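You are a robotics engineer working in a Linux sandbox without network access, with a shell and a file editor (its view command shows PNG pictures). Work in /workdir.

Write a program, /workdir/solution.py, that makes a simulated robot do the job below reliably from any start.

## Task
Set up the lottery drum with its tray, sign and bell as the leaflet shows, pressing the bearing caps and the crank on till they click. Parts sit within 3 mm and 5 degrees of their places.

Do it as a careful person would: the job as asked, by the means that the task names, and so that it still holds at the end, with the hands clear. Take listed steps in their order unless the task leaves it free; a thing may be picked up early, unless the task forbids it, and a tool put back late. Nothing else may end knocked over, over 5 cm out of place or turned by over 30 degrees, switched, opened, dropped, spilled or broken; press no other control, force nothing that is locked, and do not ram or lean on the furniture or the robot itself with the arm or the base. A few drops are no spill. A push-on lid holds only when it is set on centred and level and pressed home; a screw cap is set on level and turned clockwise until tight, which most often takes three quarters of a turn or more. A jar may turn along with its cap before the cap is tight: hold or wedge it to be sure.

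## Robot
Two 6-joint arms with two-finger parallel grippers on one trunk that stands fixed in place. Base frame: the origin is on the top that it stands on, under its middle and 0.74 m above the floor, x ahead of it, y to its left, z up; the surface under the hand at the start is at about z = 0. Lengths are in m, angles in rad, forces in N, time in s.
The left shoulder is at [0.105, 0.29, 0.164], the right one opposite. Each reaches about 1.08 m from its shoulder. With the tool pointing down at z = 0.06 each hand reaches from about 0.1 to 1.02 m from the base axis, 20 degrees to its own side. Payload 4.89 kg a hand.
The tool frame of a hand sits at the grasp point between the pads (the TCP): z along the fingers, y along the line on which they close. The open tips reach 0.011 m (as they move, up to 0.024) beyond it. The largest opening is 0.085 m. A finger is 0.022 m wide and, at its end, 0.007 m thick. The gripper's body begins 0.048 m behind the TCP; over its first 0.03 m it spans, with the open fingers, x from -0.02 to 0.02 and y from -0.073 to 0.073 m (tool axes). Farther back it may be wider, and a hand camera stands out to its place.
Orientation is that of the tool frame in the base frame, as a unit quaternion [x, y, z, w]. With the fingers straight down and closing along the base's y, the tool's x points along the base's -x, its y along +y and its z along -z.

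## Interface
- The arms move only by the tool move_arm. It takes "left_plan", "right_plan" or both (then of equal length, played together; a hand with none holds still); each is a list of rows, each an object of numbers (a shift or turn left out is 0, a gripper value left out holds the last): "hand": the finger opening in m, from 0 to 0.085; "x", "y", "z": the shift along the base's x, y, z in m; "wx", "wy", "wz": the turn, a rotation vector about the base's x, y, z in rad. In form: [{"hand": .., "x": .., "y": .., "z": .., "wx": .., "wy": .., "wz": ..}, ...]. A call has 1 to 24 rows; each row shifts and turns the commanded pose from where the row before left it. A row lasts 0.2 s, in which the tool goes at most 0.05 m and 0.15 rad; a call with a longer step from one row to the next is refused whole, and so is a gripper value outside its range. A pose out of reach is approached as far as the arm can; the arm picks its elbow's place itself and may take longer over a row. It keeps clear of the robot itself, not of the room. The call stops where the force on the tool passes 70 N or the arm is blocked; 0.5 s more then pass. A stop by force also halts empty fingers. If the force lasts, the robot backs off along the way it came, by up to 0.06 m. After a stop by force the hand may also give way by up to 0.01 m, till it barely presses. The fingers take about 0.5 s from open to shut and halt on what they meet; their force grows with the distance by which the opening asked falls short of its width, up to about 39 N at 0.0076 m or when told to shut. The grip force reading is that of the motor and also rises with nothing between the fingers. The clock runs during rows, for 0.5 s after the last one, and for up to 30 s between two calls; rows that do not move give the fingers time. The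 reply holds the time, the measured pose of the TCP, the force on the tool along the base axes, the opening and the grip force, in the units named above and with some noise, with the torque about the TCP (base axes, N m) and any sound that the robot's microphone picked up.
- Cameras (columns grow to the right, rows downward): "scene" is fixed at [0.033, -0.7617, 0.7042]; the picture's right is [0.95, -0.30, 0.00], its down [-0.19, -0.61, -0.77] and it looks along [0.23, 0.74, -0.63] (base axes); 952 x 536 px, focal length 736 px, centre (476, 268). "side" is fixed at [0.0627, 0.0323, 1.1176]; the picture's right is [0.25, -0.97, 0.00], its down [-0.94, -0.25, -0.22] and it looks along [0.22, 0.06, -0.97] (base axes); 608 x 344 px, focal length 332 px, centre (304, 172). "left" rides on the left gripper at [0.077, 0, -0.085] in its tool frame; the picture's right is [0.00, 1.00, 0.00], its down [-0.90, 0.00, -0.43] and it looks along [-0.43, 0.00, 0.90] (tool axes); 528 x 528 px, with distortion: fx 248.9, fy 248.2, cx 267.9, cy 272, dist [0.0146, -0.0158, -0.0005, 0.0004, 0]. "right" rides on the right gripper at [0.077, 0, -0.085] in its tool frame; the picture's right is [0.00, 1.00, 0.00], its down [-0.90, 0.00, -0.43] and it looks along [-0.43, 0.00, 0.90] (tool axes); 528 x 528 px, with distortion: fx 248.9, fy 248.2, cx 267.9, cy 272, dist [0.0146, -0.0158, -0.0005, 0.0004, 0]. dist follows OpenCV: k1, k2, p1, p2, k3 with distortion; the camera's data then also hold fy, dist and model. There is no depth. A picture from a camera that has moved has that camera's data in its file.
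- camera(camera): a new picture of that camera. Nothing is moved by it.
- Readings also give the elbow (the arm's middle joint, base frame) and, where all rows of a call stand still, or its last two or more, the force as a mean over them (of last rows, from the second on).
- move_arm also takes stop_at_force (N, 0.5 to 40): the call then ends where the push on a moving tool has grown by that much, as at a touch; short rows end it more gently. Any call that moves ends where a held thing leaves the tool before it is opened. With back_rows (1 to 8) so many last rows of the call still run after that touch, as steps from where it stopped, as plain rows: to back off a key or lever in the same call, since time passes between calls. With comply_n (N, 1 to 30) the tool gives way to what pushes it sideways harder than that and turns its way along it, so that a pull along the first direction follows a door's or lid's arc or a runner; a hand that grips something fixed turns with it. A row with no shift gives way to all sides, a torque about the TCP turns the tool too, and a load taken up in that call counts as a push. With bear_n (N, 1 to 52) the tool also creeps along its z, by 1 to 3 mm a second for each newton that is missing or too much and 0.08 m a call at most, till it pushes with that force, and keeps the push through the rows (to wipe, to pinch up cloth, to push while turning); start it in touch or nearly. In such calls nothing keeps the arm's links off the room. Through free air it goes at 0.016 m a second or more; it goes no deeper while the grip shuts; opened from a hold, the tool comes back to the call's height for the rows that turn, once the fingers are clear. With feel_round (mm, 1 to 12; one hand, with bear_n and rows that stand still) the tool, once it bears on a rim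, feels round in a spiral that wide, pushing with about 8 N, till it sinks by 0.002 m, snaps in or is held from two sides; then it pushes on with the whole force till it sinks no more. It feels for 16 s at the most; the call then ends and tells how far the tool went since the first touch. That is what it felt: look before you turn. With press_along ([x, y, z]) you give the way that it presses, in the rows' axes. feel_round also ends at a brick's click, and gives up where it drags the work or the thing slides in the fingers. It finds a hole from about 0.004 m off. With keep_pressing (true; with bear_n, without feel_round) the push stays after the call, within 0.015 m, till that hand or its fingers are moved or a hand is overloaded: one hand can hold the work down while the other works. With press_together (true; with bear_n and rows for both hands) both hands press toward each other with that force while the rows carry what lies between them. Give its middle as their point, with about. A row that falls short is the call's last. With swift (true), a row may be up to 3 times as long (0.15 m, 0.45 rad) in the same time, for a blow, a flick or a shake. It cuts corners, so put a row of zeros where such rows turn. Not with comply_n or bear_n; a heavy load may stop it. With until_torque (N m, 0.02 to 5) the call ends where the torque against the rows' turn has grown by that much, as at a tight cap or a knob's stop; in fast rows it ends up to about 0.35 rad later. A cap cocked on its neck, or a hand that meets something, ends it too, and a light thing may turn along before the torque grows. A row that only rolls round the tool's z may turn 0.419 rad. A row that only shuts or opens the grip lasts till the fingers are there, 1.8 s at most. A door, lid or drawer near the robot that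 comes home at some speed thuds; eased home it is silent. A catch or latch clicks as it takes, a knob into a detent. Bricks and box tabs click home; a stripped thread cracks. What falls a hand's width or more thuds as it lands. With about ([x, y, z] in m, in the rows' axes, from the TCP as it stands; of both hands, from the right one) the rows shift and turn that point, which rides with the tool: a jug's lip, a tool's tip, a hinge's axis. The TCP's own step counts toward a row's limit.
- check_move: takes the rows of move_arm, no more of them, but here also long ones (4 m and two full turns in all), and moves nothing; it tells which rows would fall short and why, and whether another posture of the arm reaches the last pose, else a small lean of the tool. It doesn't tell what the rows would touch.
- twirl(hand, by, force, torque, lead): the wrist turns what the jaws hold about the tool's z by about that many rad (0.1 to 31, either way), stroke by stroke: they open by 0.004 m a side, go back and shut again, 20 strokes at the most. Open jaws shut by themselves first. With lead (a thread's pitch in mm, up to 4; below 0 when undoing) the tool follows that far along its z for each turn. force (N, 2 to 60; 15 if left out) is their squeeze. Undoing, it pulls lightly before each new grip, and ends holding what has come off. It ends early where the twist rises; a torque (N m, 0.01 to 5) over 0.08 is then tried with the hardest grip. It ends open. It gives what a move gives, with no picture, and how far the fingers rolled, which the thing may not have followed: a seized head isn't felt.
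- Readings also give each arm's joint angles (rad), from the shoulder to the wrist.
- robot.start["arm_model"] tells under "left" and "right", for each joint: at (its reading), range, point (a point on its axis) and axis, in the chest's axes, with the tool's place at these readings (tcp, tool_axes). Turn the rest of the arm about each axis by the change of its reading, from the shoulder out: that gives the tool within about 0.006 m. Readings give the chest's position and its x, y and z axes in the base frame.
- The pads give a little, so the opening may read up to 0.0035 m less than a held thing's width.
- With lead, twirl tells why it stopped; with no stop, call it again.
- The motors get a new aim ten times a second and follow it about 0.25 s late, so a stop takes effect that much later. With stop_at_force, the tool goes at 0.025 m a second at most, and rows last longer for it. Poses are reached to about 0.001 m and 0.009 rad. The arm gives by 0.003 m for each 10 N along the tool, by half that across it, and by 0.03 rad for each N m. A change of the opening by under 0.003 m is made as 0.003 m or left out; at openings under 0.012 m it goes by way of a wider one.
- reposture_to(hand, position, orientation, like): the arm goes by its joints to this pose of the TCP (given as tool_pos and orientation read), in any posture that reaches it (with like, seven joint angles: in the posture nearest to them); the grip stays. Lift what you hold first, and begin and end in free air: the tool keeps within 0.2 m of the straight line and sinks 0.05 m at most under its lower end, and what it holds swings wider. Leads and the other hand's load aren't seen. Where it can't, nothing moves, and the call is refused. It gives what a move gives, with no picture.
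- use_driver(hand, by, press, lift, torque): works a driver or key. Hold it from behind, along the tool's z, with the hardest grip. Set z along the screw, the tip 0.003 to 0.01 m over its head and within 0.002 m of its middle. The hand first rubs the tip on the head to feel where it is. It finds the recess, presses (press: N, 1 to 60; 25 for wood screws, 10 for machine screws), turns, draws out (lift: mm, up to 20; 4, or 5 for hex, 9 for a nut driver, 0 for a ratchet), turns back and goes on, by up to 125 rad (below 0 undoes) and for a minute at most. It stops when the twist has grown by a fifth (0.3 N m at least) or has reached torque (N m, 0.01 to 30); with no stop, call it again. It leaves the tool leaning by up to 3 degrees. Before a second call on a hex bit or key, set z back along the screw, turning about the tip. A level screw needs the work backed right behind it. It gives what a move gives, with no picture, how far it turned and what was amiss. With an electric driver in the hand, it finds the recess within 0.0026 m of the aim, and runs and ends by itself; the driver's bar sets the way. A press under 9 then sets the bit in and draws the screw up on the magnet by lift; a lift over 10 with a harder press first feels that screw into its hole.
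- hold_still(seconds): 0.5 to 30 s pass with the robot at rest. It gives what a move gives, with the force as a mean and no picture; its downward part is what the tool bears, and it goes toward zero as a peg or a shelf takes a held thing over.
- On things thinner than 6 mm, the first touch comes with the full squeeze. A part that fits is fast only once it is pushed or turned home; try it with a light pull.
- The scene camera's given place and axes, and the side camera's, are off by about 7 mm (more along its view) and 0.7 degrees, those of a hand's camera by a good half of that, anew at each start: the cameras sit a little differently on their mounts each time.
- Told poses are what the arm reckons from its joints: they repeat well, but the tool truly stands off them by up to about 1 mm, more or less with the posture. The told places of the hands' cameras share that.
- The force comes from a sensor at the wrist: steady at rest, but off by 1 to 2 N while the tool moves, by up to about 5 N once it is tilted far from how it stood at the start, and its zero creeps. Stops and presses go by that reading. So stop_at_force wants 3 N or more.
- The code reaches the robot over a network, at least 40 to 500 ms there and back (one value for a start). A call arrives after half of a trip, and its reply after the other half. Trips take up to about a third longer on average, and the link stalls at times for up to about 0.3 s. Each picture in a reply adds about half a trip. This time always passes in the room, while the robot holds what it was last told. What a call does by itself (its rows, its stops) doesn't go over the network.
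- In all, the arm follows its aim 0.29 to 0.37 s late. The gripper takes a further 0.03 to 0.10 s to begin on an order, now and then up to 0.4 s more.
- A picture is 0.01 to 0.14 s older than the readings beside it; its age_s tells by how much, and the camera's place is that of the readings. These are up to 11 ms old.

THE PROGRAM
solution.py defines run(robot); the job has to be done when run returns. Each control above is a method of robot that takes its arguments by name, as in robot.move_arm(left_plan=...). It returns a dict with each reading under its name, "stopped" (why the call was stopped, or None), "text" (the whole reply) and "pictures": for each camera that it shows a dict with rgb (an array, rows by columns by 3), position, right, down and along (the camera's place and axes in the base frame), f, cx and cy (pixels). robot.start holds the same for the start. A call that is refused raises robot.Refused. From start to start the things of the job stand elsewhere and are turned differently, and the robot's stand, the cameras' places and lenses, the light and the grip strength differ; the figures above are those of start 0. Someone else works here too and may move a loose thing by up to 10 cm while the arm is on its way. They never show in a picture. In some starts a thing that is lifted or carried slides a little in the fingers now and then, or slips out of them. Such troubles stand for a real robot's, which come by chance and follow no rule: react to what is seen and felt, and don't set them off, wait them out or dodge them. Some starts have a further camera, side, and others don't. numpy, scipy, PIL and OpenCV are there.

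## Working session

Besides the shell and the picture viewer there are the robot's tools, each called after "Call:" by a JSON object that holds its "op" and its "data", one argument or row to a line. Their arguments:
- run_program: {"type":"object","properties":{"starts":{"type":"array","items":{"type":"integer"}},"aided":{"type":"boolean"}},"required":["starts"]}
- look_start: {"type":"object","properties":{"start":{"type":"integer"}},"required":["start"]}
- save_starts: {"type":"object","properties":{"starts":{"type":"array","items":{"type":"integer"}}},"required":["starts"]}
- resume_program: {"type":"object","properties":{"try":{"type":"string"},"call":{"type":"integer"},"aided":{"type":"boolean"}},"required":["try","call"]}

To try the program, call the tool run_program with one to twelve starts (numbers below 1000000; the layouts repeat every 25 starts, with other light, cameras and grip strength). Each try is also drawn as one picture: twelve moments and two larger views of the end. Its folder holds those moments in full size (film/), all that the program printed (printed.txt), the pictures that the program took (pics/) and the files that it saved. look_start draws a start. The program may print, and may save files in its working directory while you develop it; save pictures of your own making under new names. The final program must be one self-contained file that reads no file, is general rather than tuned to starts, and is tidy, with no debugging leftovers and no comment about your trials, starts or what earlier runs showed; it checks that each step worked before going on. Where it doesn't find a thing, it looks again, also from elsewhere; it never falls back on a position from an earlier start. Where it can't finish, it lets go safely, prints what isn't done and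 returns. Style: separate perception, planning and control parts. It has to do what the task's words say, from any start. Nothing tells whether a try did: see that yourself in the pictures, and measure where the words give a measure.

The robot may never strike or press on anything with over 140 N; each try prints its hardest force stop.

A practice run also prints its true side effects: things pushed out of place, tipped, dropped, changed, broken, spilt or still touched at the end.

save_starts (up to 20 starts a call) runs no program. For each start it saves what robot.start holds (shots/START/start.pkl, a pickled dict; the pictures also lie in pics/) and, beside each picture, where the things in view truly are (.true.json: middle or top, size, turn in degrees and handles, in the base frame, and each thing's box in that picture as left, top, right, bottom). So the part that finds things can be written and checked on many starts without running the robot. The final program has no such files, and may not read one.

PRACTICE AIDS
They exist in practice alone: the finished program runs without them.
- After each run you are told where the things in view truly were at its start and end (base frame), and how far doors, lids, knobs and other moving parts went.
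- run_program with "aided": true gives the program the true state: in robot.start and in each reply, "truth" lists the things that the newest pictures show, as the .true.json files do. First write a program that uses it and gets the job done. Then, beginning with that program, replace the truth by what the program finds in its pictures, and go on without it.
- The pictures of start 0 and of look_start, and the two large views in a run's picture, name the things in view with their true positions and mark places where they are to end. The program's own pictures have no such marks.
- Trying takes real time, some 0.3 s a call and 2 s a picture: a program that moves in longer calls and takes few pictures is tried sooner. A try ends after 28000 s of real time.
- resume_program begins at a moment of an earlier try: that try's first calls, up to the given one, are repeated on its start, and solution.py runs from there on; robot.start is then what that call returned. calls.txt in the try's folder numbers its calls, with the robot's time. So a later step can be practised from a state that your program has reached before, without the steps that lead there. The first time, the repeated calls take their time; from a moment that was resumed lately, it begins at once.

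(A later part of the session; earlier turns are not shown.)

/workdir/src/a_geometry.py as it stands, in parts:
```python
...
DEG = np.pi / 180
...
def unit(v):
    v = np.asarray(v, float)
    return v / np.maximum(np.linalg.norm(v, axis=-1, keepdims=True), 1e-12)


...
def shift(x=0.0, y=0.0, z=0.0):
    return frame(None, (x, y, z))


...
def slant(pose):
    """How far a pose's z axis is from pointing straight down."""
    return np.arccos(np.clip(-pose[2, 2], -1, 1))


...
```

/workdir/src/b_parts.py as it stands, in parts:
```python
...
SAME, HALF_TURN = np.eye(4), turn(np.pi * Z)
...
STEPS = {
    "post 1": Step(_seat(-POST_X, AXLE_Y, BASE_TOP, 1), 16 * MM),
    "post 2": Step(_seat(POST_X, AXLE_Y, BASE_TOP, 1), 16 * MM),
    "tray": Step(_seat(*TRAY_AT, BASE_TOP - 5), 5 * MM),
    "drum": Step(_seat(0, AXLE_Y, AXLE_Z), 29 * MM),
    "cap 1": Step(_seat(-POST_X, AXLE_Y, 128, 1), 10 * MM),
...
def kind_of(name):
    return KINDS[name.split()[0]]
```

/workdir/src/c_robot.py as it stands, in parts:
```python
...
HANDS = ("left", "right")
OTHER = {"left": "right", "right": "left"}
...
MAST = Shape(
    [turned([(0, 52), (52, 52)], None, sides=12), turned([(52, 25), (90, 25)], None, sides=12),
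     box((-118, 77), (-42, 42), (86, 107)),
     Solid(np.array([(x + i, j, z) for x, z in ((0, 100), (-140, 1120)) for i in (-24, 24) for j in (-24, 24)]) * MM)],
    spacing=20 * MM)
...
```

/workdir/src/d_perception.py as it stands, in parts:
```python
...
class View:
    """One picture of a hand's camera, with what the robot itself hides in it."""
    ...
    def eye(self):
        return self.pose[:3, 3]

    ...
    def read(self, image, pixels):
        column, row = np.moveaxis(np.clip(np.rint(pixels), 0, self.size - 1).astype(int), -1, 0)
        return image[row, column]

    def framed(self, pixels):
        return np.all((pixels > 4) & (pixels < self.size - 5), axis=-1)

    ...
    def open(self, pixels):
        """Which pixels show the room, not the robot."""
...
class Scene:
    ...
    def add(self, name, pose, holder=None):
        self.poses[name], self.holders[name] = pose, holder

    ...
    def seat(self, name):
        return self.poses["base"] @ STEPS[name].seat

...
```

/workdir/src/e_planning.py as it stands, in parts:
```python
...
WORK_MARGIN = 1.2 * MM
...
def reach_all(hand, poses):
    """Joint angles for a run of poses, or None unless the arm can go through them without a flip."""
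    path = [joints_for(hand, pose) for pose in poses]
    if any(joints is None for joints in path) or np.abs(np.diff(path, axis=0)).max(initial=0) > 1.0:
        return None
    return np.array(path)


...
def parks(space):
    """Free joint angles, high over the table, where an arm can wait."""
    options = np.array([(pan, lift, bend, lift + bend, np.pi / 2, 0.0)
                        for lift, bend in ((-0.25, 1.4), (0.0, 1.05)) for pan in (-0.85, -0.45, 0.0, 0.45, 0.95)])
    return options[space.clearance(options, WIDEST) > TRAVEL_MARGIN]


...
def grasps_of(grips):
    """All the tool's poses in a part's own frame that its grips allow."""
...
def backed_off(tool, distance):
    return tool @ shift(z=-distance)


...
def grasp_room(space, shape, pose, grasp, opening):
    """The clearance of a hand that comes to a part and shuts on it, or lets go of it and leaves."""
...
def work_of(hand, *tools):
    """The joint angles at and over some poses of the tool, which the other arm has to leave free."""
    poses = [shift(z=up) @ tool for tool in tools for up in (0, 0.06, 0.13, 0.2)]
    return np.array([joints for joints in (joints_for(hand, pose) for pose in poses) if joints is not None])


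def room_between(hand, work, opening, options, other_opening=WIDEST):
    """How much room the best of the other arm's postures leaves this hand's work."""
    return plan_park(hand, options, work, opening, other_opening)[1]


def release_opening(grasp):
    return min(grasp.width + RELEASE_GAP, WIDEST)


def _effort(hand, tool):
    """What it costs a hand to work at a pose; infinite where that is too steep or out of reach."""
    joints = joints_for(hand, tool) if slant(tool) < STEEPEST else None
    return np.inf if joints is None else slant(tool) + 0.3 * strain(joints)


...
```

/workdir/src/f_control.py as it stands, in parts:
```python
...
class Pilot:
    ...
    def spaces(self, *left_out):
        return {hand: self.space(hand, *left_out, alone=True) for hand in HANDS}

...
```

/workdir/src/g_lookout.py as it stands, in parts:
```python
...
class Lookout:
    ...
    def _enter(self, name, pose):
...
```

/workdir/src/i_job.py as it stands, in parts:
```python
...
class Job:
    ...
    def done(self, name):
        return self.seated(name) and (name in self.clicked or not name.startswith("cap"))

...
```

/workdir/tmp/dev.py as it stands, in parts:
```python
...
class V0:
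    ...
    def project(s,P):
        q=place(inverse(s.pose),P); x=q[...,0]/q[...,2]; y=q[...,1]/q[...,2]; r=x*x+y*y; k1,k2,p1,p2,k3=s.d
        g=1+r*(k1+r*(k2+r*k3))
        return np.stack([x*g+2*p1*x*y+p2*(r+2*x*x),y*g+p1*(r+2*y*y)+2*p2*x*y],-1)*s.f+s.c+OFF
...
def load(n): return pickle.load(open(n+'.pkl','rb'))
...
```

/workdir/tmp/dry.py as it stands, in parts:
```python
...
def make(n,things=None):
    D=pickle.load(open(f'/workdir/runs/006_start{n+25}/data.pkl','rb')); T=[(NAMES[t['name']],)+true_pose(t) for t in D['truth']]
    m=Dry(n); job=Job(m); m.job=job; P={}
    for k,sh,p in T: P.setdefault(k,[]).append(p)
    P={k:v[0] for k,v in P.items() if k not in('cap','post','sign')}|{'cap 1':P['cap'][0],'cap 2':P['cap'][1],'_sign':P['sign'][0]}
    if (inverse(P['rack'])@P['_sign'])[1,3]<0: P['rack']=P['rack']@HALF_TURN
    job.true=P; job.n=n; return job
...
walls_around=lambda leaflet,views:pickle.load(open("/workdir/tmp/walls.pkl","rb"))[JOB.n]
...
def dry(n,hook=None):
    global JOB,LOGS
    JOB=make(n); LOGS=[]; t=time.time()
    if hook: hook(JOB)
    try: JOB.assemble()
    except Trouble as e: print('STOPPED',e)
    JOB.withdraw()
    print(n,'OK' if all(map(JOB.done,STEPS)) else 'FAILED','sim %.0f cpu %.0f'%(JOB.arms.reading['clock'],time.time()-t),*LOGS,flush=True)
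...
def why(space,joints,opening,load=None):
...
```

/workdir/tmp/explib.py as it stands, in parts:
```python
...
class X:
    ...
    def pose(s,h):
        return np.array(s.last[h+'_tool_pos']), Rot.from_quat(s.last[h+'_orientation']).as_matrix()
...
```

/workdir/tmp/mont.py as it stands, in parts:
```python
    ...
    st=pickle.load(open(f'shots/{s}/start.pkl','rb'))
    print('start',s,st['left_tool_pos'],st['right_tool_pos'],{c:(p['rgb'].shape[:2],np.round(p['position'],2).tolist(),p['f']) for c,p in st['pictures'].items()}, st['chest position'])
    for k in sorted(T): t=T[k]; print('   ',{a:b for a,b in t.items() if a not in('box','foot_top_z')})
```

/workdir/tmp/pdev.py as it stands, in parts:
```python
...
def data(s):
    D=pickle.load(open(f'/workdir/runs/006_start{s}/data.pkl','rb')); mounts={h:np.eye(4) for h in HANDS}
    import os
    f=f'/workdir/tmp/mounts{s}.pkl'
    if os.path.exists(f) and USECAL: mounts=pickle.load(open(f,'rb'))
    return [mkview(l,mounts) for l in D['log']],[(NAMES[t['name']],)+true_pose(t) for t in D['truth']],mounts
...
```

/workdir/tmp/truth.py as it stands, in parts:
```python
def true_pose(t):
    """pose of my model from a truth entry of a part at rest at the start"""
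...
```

```bash
cd /workdir && cat >> tmp/dry.py <<'EOF'
def upto(n,name,job=None):
    """Scene with the steps before name done."""
    global JOB,LOGS
    JOB=job or make(n); LOGS=[]; sc=JOB.scene; sc.add('leaflet',JOB.true['leaflet']); sc.walls=walls_around(None,None); JOB.pilot.least_pans.clear()
    for k in 'base rack drum bell tray crank'.split()+['cap 1','cap 2']: JOB.lookout._enter(k,JOB.true[k])
    for k in STEPS:
        if k==name: break
        sc.add(k,sc.seat(k),'drum' if k=='crank' else 'base')
    return JOB
def explain(job,name,pose,top=6):
    kind=kind_of(name); sp=job.pilot.spaces(name)
    for h in HANDS:
        R=[]
        for g in grasps_of(kind.grips):
            T=pose@g.tool; e=_effort(h,T)
            if np.isfinite(e):
                o=release_opening(g); R.append((grasp_room(sp[h],kind.shape,pose,g,o),g,T,o))
        R.sort(key=first,reverse=True); print(' ',h,len(R),'reachable,',sum(r[0]>WORK_MARGIN for r in R),'free; pans',np.round(sp[h].pans,2))
        for room,g,T,o in R[:top]:
            ps=[shift(z=u)@T for u in(0,.015,.04,.07,.1)]; q=reach_all(h,ps); q2=reach_all(h,[backed_off(T,b) for b in(0,.02,.04,.06)])
            print('     room %.0f w%.0f slant %.0f z'%(room*1e3,g.width*1e3,slant(T)/DEG),T[:3,2].round(1),'x',T[:3,0].round(1),None if q is None else why(sp[h],q,g.width),None if q2 is None else why(sp[h],q2,o),'other %.0f'%(1e3*room_between(h,work_of(h,T),o,parks(sp[OTHER[h]]))))
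EOF
cat > tmp/t53.py <<'EOF'
exec(open('/workdir/tmp/dry.py').read())
np.set_printoptions(precision=2,suppress=True,linewidth=200)
for n,name in((10,'sign'),(2,'tray'),(7,'cap 1'),(9,'crank')):
    j=upto(n,name); print(n,name,'pick',j.scene.poses[name][:3,3]); explain(j,name,j.scene.poses[name],4)
    if name in('sign','tray'): print(' seat',j.scene.seat(name)[:3,3]); explain(j,name,j.scene.seat(name),3)
EOF
export OMP_NUM_THREADS=1; timeout 550 python tmp/t53.py
```

```text
10 sign pick [0.36 0.35 0.02]
  left 62 reachable, 41 free; pans [-3.14  3.14]
     room 40 w6 slant 15 z [ 0.3  0.  -1. ] x [-1.  -0.1 -0.3] {} {} other 40
     room 40 w6 slant 15 z [ 0.3  0.  -1. ] x [1.  0.1 0.3] {} {} other 40
     room 40 w6 slant 0 z [ 0.  0. -1.] x [-1.  -0.1 -0. ] {} {} other 40
     room 40 w6 slant 15 z [-0.3 -0.  -1. ] x [-1.  -0.1  0.3] {} {} other 40
  right 50 reachable, 28 free; pans [-3.14  3.14]
     room 29 w50 slant 30 z [-0.   0.5 -0.9] x [-0.   0.9  0.5] {'drum5': 29} {'drum5': 29} other 40
     room 29 w50 slant 30 z [-0.   0.5 -0.9] x [ 0.  -0.9 -0.5] {'drum5': 29} {'drum5': 29} other 40
     room 26 w50 slant 30 z [-0.   0.5 -0.9] x [-0.   0.9  0.5] {'drum5': 26, 'mast12': 30} {'drum5': 26} other 40
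     room 26 w50 slant 30 z [-0.   0.5 -0.9] x [ 0.  -0.9 -0.5] {'drum5': 26, 'mast12': 30} {'drum5': 26} other 40
 seat [0.22 0.05 0.02]
  left 70 reachable, 0 free; pans [-3.14  3.14]
     room -2 w6 slant 0 z [ 0. -0. -1.] x [-1.   0.2 -0. ] {'plane2': -2, 'post2': 23, 'drum5': 8, 'cap9': 18} {'plane2': 15, 'post2': 23, 'drum5': 8, 'cap9': 18} other 40
     room -3 w6 slant 45 z [ 0.7 -0.2 -0.7] x [-0.7  0.2 -0.7] {'plane2': -3, 'post2': 22, 'drum5': 19, 'cap9': 19, 'mast12': 8} {'post2': 22, 'drum5': 28, 'mast12': 8} other 40
     room -3 w6 slant 45 z [ 0.7 -0.2 -0.7] x [ 0.7 -0.2  0.7] {'plane2': -3, 'post2': 22, 'drum5': 19, 'cap9': 19, 'mast12': 8} {'post2': 22, 'drum5': 28, 'mast12': 8} other 40
  right 66 reachable, 3 free; pans [-3.14  3.14]
     room 24 w6 slant 15 z [ 0.3 -0.1 -1. ] x [-0.9  0.2 -0.3] {'post2': 28, 'drum5': 25, 'cap9': 24} {'post2': 28, 'drum5': 28, 'cap9': 28} other 40
     room 9 w6 slant 15 z [ 0.3 -0.1 -1. ] x [ 0.9 -0.2  0.3] {'post2': 28, 'drum5': 9, 'cap9': 24} {'post2': 28, 'drum5': 9, 'cap9': 28} other 40
     room 8 w6 slant 0 z [ 0. -0. -1.] x [-1.   0.2 -0. ] {'post2': 23, 'drum5': 8, 'cap9': 18} {'post2': 23, 'drum5': 8, 'cap9': 18} other 40
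2 tray pick [0.07 0.22 0.  ]
  left 32 reachable, 0 free; pans [-3.14  3.14]
     room 1 w50 slant 30 z [-0.1  0.5 -0.9] x [-0.1  0.9  0.5] {'plane0': 7, 'plane2': 1, 'mast12': 15} {'plane0': 9, 'mast12': 15} other 40
     room 1 w50 slant 30 z [-0.1  0.5 -0.9] x [ 0.1 -0.9 -0.5] {'plane0': 7, 'plane2': 1, 'mast12': 15} {'plane0': 9, 'mast12': 7} other 40
     room 0 w50 slant 30 z [-0.1  0.5 -0.9] x [-0.1  0.9  0.5] {'plane0': 5, 'plane2': 0, 'mast12': 14} {'plane0': 7, 'mast12': 14} other 40
     room 0 w50 slant 30 z [-0.1  0.5 -0.9] x [ 0.1 -0.9 -0.5] {'plane0': 5, 'plane2': 0, 'mast12': 14} {'plane0': 7, 'mast12': 8} other 40
  right 81 reachable, 33 free; pans [-3.14  3.14]
     room 13 w50 slant 0 z [ 0. -0. -1.] x [ 0.1 -1.   0. ] {'plane0': 13, 'mast12': 29} {'plane0': 15, 'mast12': 29} other -39
     room 13 w70 slant 0 z [-0. -0. -1.] x [ 1.   0.1 -0. ] {'plane0': 13, 'mast12': 29} {'plane0': 17, 'mast12': 29} other -38
     room 13 w70 slant 0 z [-0. -0. -1.] x [-1.  -0.1  0. ] {'plane0': 13, 'mast12': 29} {'plane0': 17, 'mast12': 29} other -38
     room 10 w50 slant 0 z [ 0. -0. -1.] x [-0.1  1.  -0. ] {'plane0': 13, 'mast12': 29, 'otherarm': 10} {'plane0': 15, 'mast12': 29, 'otherarm': 10} other -42
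 seat [0.23 0.07 0.02]
  left 78 reachable, 34 free; pans [-3.14  3.14]
     room 8 w50 slant 0 z [-0. -0. -1.] x [ 0.  1. -0.] {'plane0': 30, 'base1': 8, 'post2': 25, 'post3': 25} {'base1': 10, 'post2': 24, 'post3': 24} other 40
     room 8 w50 slant 0 z [-0. -0. -1.] x [-0. -1.  0.] {'plane0': 30, 'base1': 8, 'post2': 25, 'post3': 25} {'base1': 10, 'post2': 24, 'post3': 24} other 40
     room 8 w70 slant 0 z [-0.  0. -1.] x [ 1. -0. -0.] {'plane0': 30, 'base1': 8, 'post2': 15, 'post3': 15} {'base1': 12, 'post2': 15, 'post3': 15} other 40
  right 84 reachable, 32 free; pans [-3.14  3.14]
     room 8 w70 slant 0 z [-0.  0. -1.] x [ 1. -0. -0.] {'base1': 8, 'post2': 15, 'post3': 15} {'base1': 12, 'post2': 15, 'post3': 15} other 40
     room 8 w70 slant 0 z [-0.  0. -1.] x [-1.  0.  0.] {'base1': 8} {'base1': 12} other 40
     room 8 w50 slant 0 z [-0. -0. -1.] x [ 0.  1. -0.] {'plane0': 30, 'base1': 8, 'post2': 25, 'post3': 25} {'base1': 10, 'post2': 24, 'post3': 24} other 40
7 cap 1 pick [0.09 0.02 0.  ]
  left 108 reachable, 0 free; pans [-3.14  3.14]
     room -1 w37 slant 30 z [-0.5  0.2 -0.9] x [ 0.8 -0.3 -0.5] {'plane0': 5, 'base1': 20, 'drum6': 5, 'tray8': 19, 'mast12': -1} {'plane0': 6, 'base1': 21, 'drum6': 4, 'tray8': 19, 'mast12': 11} other 40
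     room -1 w37 slant 30 z [-0.5  0.2 -0.9] x [-0.8  0.3  0.5] {'plane0': 5, 'base1': 20, 'drum6': 11, 'tray8': 27, 'mast12': -1} {'plane0': 6, 'base1': 21, 'drum6': 11, 'tray8': 24, 'mast12': 11} other 40
     room -1 w37 slant 30 z [-0.5  0.2 -0.9] x [ 0.8 -0.3 -0.5] {'plane0': 1, 'base1': 20, 'drum6': 6, 'tray8': 15, 'mast12': -1} {'plane0': 3, 'base1': 20, 'drum6': 4, 'tray8': 15, 'mast12': 12} other 40
     room -1 w37 slant 30 z [-0.5  0.2 -0.9] x [-0.8  0.3  0.5] {'plane0': 1, 'base1': 20, 'drum6': 12, 'tray8': 25, 'mast12': -1} {'plane0': 3, 'base1': 20, 'drum6': 12, 'tray8': 25, 'mast12': 12} other 40
  right 98 reachable, 0 free; pans [-3.14  3.14]
     room -1 w37 slant 30 z [-0.5  0.2 -0.9] x [ 0.8 -0.3 -0.5] {'plane0': 5, 'base1': 20, 'drum6': 5, 'tray8': 19, 'mast12': -1} {'plane0': 6, 'base1': 21, 'drum6': 4, 'tray8': 19, 'mast12': 11} other 40
     room -1 w37 slant 30 z [-0.5  0.2 -0.9] x [-0.8  0.3  0.5] {'plane0': 5, 'base1': 20, 'drum6': 11, 'tray8': 27, 'mast12': -1} {'plane0': 6, 'base1': 21, 'drum6': 11, 'tray8': 24, 'mast12': 11} other 40
     room -1 w37 slant 30 z [-0.5  0.2 -0.9] x [ 0.8 -0.3 -0.5] {'plane0': 1, 'base1': 20, 'drum6': 6, 'tray8': 15, 'mast12': -1} {'plane0': 3, 'base1': 20, 'drum6': 4, 'tray8': 15, 'mast12': 12} other 40
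     room -1 w37 slant 30 z [-0.5  0.2 -0.9] x [-0.8  0.3  0.5] {'plane0': 1, 'base1': 20, 'drum6': 12, 'tray8': 25, 'mast12': -1} {'plane0': 3, 'base1': 20, 'drum6': 12, 'tray8': 25, 'mast12': 12} other 40
9 crank pick [ 0.23 -0.24  0.01]
  left 29 reachable, 0 free; pans [-3.14  3.14]
     room -7 w22 slant 0 z [ 0. -0. -1.] x [-0.1  1.  -0. ] {'plane0': 9, 'drum6': 27, 'bell7': 25, 'mast12': -7} {'plane0': 10, 'drum6': 27, 'bell7': 24, 'mast12': -7} other 18
     room -7 w22 slant 0 z [ 0. -0. -1.] x [ 0.1 -1.   0. ] {'plane0': 9, 'drum6': 27, 'bell7': 25, 'mast12': -7} {'plane0': 10, 'drum6': 27, 'bell7': 24, 'mast12': -7} other 18
     room -7 w22 slant 15 z [ 0.  -0.3 -1. ] x [-0.1  1.  -0.3] {'plane0': 6, 'drum6': -7, 'bell7': 27, 'cap9': 24, 'cap10': 24, 'mast12': 15} {'plane0': 7, 'drum6': -7, 'bell7': 25, 'cap9': 24, 'cap10': 24, 'mast12': 15} other 26
     room -7 w22 slant 15 z [ 0.  -0.3 -1. ] x [ 0.1 -1.   0.3] {'plane0': 6, 'drum6': -7, 'bell7': 27, 'cap9': 24, 'cap10': 24, 'mast12': 15} {'plane0': 7, 'drum6': -7, 'bell7': 25, 'cap9': 24, 'cap10': 24, 'mast12': 15} other 26
  right 12 reachable, 0 free; pans [-0.59  3.14]
     room -1000 w22 slant 45 z [ 0.1 -0.7 -0.7] x [-0.1  0.7 -0.7] {'plane0': -2, 'base1': -8, 'post2': -24, 'post3': 26, 'drum6': -35, 'bell7': 27, 'cap9': -28, 'cap10': 22, 'mast12': 26} {'plane0': -1, 'base1': -8, 'post2': -26, 'post3': 13, 'drum6': -40, 'bell7': 25, 'cap9': -30, 'cap10': 9, 'mast12': 26} other 40
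     room -1000 w22 slant 45 z [ 0.1 -0.7 -0.7] x [-0.1  0.7 -0.7] {'plane0': 0, 'base1': -6, 'post2': -26, 'post3': 24, 'drum6': -36, 'bell7': 29, 'cap9': -30, 'cap10': 20, 'mast12': 27} {'plane0': 1, 'base1': -6, 'post2': -26, 'post3': 11, 'drum6': -38, 'bell7': 28, 'cap9': -31, 'cap10': 7, 'mast12': 27} other 40
     room -1000 w22 slant 45 z [ 0.1 -0.7 -0.7] x [-0.1  0.7 -0.7] {'plane0': 2, 'base1': -4, 'post2': -25, 'post3': 22, 'drum6': -38, 'cap9': -31, 'cap10': 19, 'mast12': 29} {'plane0': 2, 'base1': -4, 'post2': -25, 'post3': 12, 'drum6': -38, 'bell7': 30, 'cap9': -33, 'cap10': 6, 'mast12': 29} other 40
     room -1000 w22 slant 45 z [ 0.1 -0.7 -0.7] x [ 0.1 -0.7  0.7] {'self': 5, 'plane0': -2, 'post2': -24, 'drum6': -35, 'cap9': -28} {'self': 5, 'plane0': -1, 'post2': -26, 'drum6': -40, 'cap9': -30} other 5
```

```bash
cd /workdir && cat > tmp/t54.py <<'EOF'
exec(open('/workdir/tmp/rdev.py').read())
W=pickle.load(open('/workdir/tmp/walls.pkl','rb'))
ims=[]
for s in (0,1,4,10):
    st=pickle.load(open(f'/workdir/shots/{s}/start.pkl','rb')); p=st['pictures']['scene']
    v=View(p,SAME,np.eye(4),[],None); im=(255*(p['rgb']/255.)**0.7).astype(np.uint8).copy()
    for so in MAST.solids:
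        for a,b,*_ in so.edges:
            q=v.project(np.linspace(a,b,30)).astype(np.int32); q=q[v.framed(q)]
            cv2.polylines(im,[q],False,(0,255,0))
    D=pickle.load(open(f'/workdir/runs/006_start{s+25}/data.pkl','rb')); L=[true_pose(t)[1] for t in D['truth'] if 'leaflet' in t['name']][0]
    w0,w1=W[s]; c=np.linalg.solve(np.array([w0[:2],w1[:2]]),-np.array([w0[3],w1[3]])); c=np.r_[c,0]
    for a,b in((c,c+0.3*Z),(c,c+0.7*w0[:3]),(c,c+0.7*w1[:3])):
        cv2.polylines(im,[v.project(np.linspace(a,b,10)).astype(np.int32)],False,(255,0,0))
    ims.append(im[:400,:800])
cv2.imwrite('/workdir/tmp/o.png',np.vstack([np.hstack(ims[:2]),np.hstack(ims[2:])])[...,::-1])
EOF
python tmp/t54.py
```

```text
(no output)
```

View /workdir/tmp/o.png

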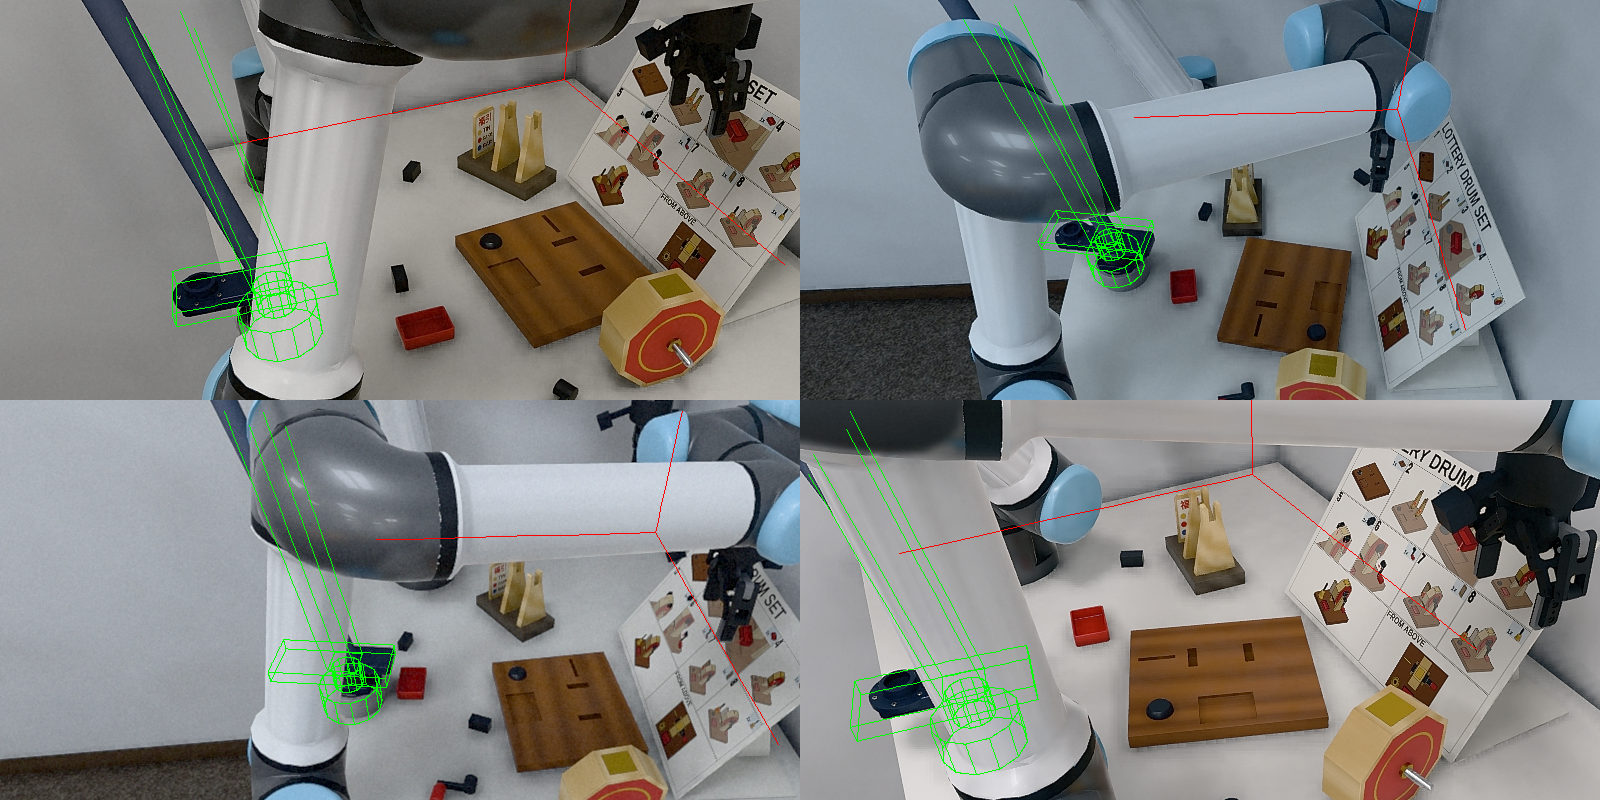

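```bash
cd /workdir && cat > tmp/t55.py <<'EOF'
exec(open('/workdir/tmp/rdev.py').read())
ims=[]
for s in range(12):
    st=pickle.load(open(f'/workdir/shots/{s}/start.pkl','rb'))
    print(s,{k:np.round(p['position'],2).tolist() for k,p in st['pictures'].items() if k in('scene','side')},st['chest position'])
    for k in('scene','side'):
        if k not in st['pictures']: continue
        p=st['pictures'][k]
        v=View(p,SAME,np.eye(4),[],None); im=(255*(p['rgb']/255.)**0.7).astype(np.uint8).copy()
        for so in MAST.solids[2:]:
            for a,b,*_ in so.edges:
                q=v.project(np.linspace(a,b,30)).astype(np.int32); q=q[v.framed(q)]
                cv2.polylines(im,[q],False,(0,255,0),2)
        im=cv2.resize(im,(400,225),interpolation=cv2.INTER_AREA); cv2.putText(im,'%d %s'%(s,k),(5,15),0,0.5,(255,0,0)); ims.append(im)
while len(ims)%4: ims.append(0*ims[0])
cv2.imwrite('/workdir/tmp/o.png',np.vstack([np.hstack(ims[i:i+4]) for i in range(0,len(ims),4)])[...,::-1])
EOF
python tmp/t55.py
```

```text
0 {'scene': [0.03, -0.76, 0.7], 'side': [0.06, 0.03, 1.12]} [-0.0002, -0.0001, 0.1639]
1 {'scene': [0.42, -0.66, 0.87], 'side': [0.05, -0.01, 1.11]} [-0.0002, -0.0001, 0.1638]
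2 {'scene': [0.2, -0.68, 0.75], 'side': [0.15, -0.06, 1.11]} [0.0001, 0.0, 0.1641]
3 {'scene': [0.28, -0.61, 0.79], 'side': [-0.05, 0.01, 1.03]} [0.0001, -0.0002, 0.1641]
4 {'scene': [0.28, -0.76, 0.8], 'side': [0.04, 0.06, 1.13]} [-0.0002, 0.0, 0.164]
5 {'scene': [-0.09, 0.02, 0.84], 'side': [0.61, 0.53, 1.04]} [0.0, 0.0001, 0.164]
6 {'scene': [-0.01, -0.69, 0.68], 'side': [-0.03, 0.15, 1.05]} [-0.0, -0.0001, 0.164]
7 {'scene': [-0.1, 0.0, 0.83], 'side': [0.34, -0.14, 1.13]} [-0.0, -0.0, 0.1641]
8 {'scene': [0.37, -0.61, 0.75], 'side': [0.03, 0.06, 1.09]} [-0.0, -0.0001, 0.164]
9 {'scene': [0.1, -0.74, 0.73], 'side': [0.06, -0.21, 1.07]} [0.0, -0.0002, 0.1641]
10 {'scene': [0.1, -0.75, 0.66], 'side': [0.04, -0.02, 1.09]} [-0.0, 0.0002, 0.1641]
11 {'scene': [0.07, -0.7, 0.66], 'side': [0.14, -0.08, 1.11]} [0.0001, -0.0, 0.1639]
```

View /workdir/tmp/o.png

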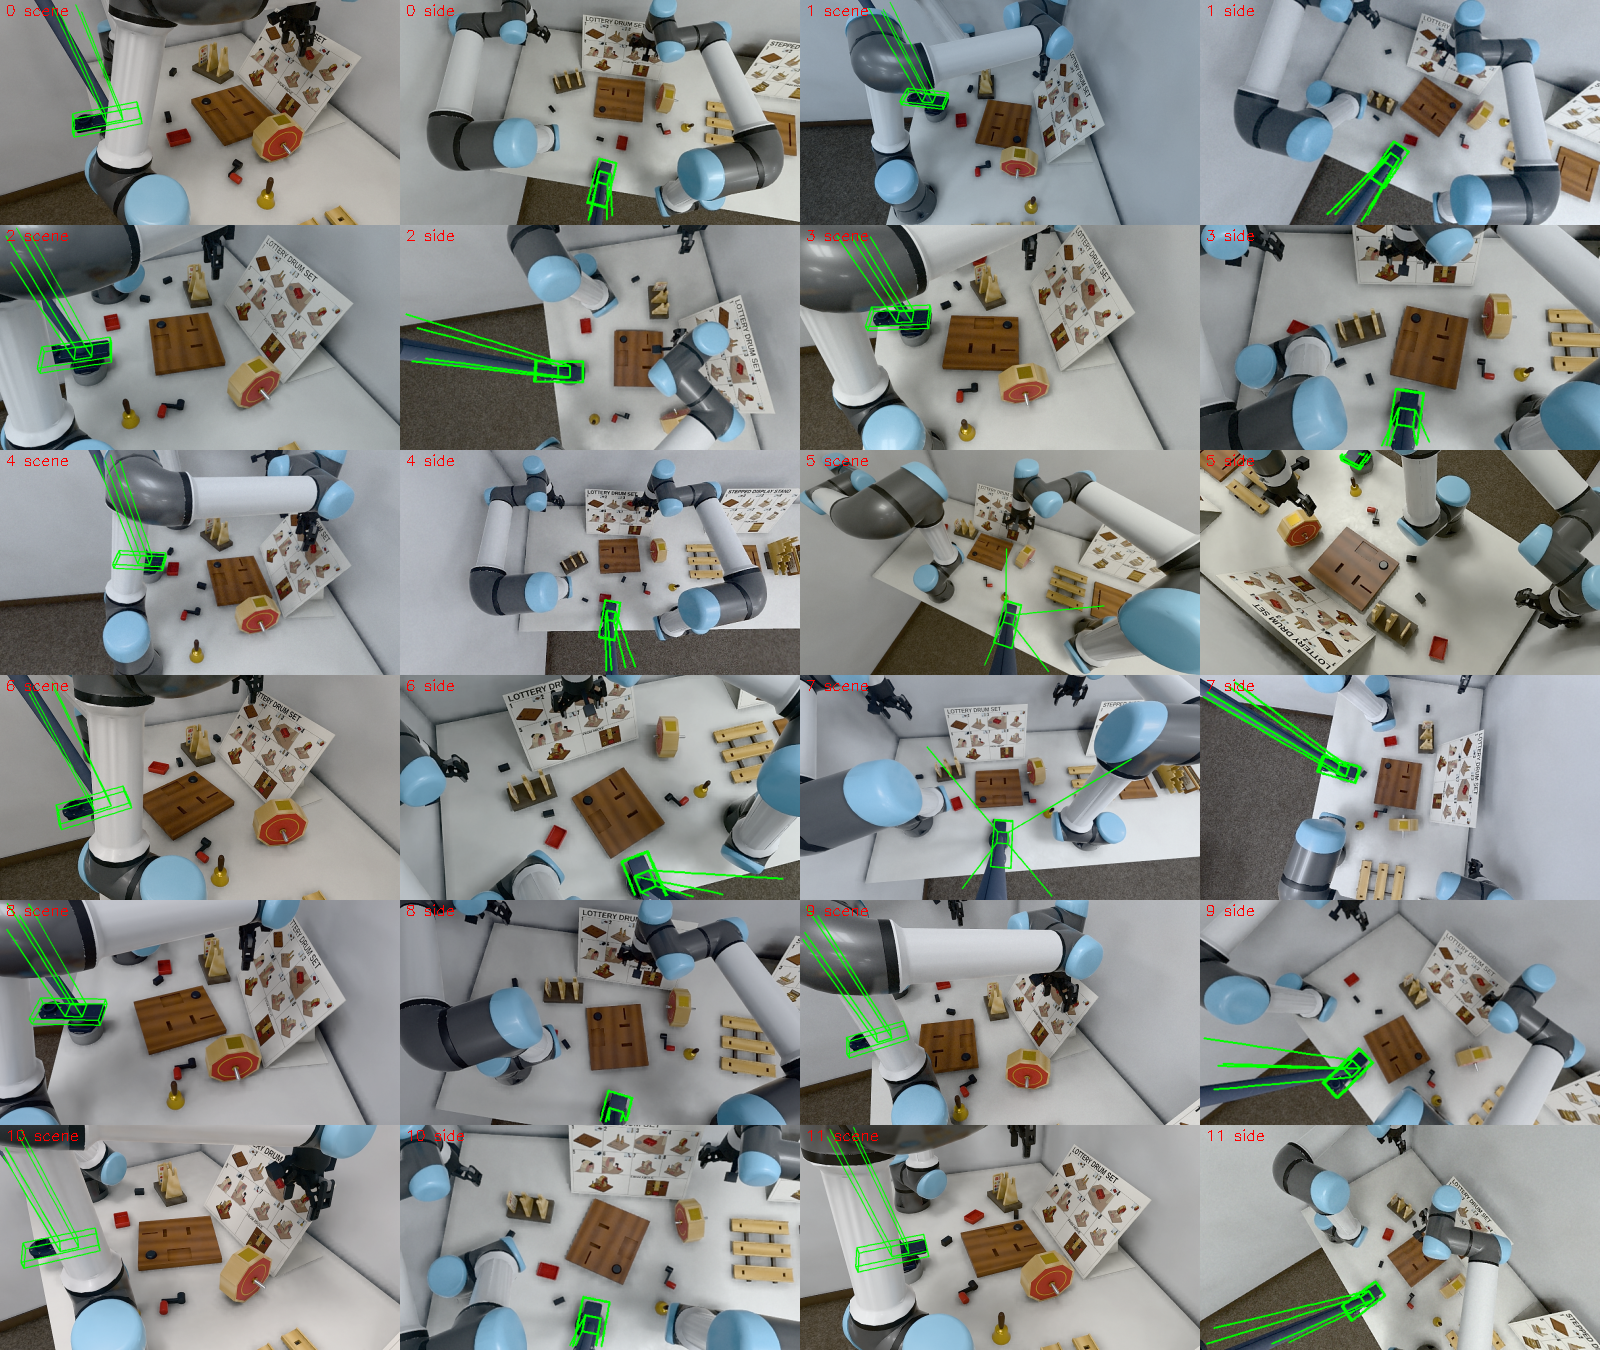

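```bash
cd /workdir && cat > tmp/t56.py <<'EOF'
exec(open('/workdir/tmp/rdev.py').read())
from scipy.optimize import minimize
V=[]
for s,k in((0,'scene'),(6,'scene'),(2,'scene'),(2,'side'),(7,'side'),(9,'side'),(11,'side'),(1,'side'),(5,'scene'),(7,'scene')):
    p=pickle.load(open(f'/workdir/shots/{s}/start.pkl','rb'))['pictures'][k]; v=View(p,SAME,np.eye(4),[],None); v.rgb=p['rgb']
    m=((v.tones[...,1]<-0.025)&(v.tones[...,2]<-0.45))
    yy,xx=np.mgrid[0:m.shape[0]:2,0:m.shape[1]:2]; rays=unit(np.dstack([(xx-v.middle[0])/v.focal[0],(yy-v.middle[1])/v.focal[1],np.ones(xx.shape)])@v.pose[:3,:3].T).reshape(-1,3)
    V.append((v,rays,m[::2,::2].ravel()))
def inside(v,rays,p):
    a=np.array([p[0],p[3],0.1]); d=unit([p[1],p[4],1]); n=np.cross(rays,d); nn=np.linalg.norm(n,axis=1); w=a-v.eye
    dist=np.abs(n@w)/nn; t=np.einsum('ij,ij->i',np.cross(w,rays),n)/nn**2
    return dist,(t>0.1)&(t<0.6)
def cost(p):
    c=0
    for v,r,m in V:
        dist,ok=inside(v,r,p); c-=((1/(1+np.exp(np.clip((dist-p[2])/0.002,-30,30))))*ok*(m-0.4)).sum()
    return c
r=minimize(cost,[-0.0,-0.25,0.02,0,0],method='Powell'); print(r.x)
ims=[]
for v,rays,m in V[:8]:
    dist,ok=inside(v,rays,r.x); im=v.rgb[::2,::2].copy(); e=((np.abs(dist-r.x[2])<0.001)&ok).reshape(im.shape[:2]); im[e]=(0,255,0); ims.append(cv2.resize(im,(400,225)))
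cv2.imwrite('/workdir/tmp/o.png',np.vstack([np.hstack(ims[i:i+4]) for i in range(0,len(ims),4)])[...,::-1])
EOF
python tmp/t56.py
```

```text
[ 0.01 -0.29  0.02 -0.    0.02]
```

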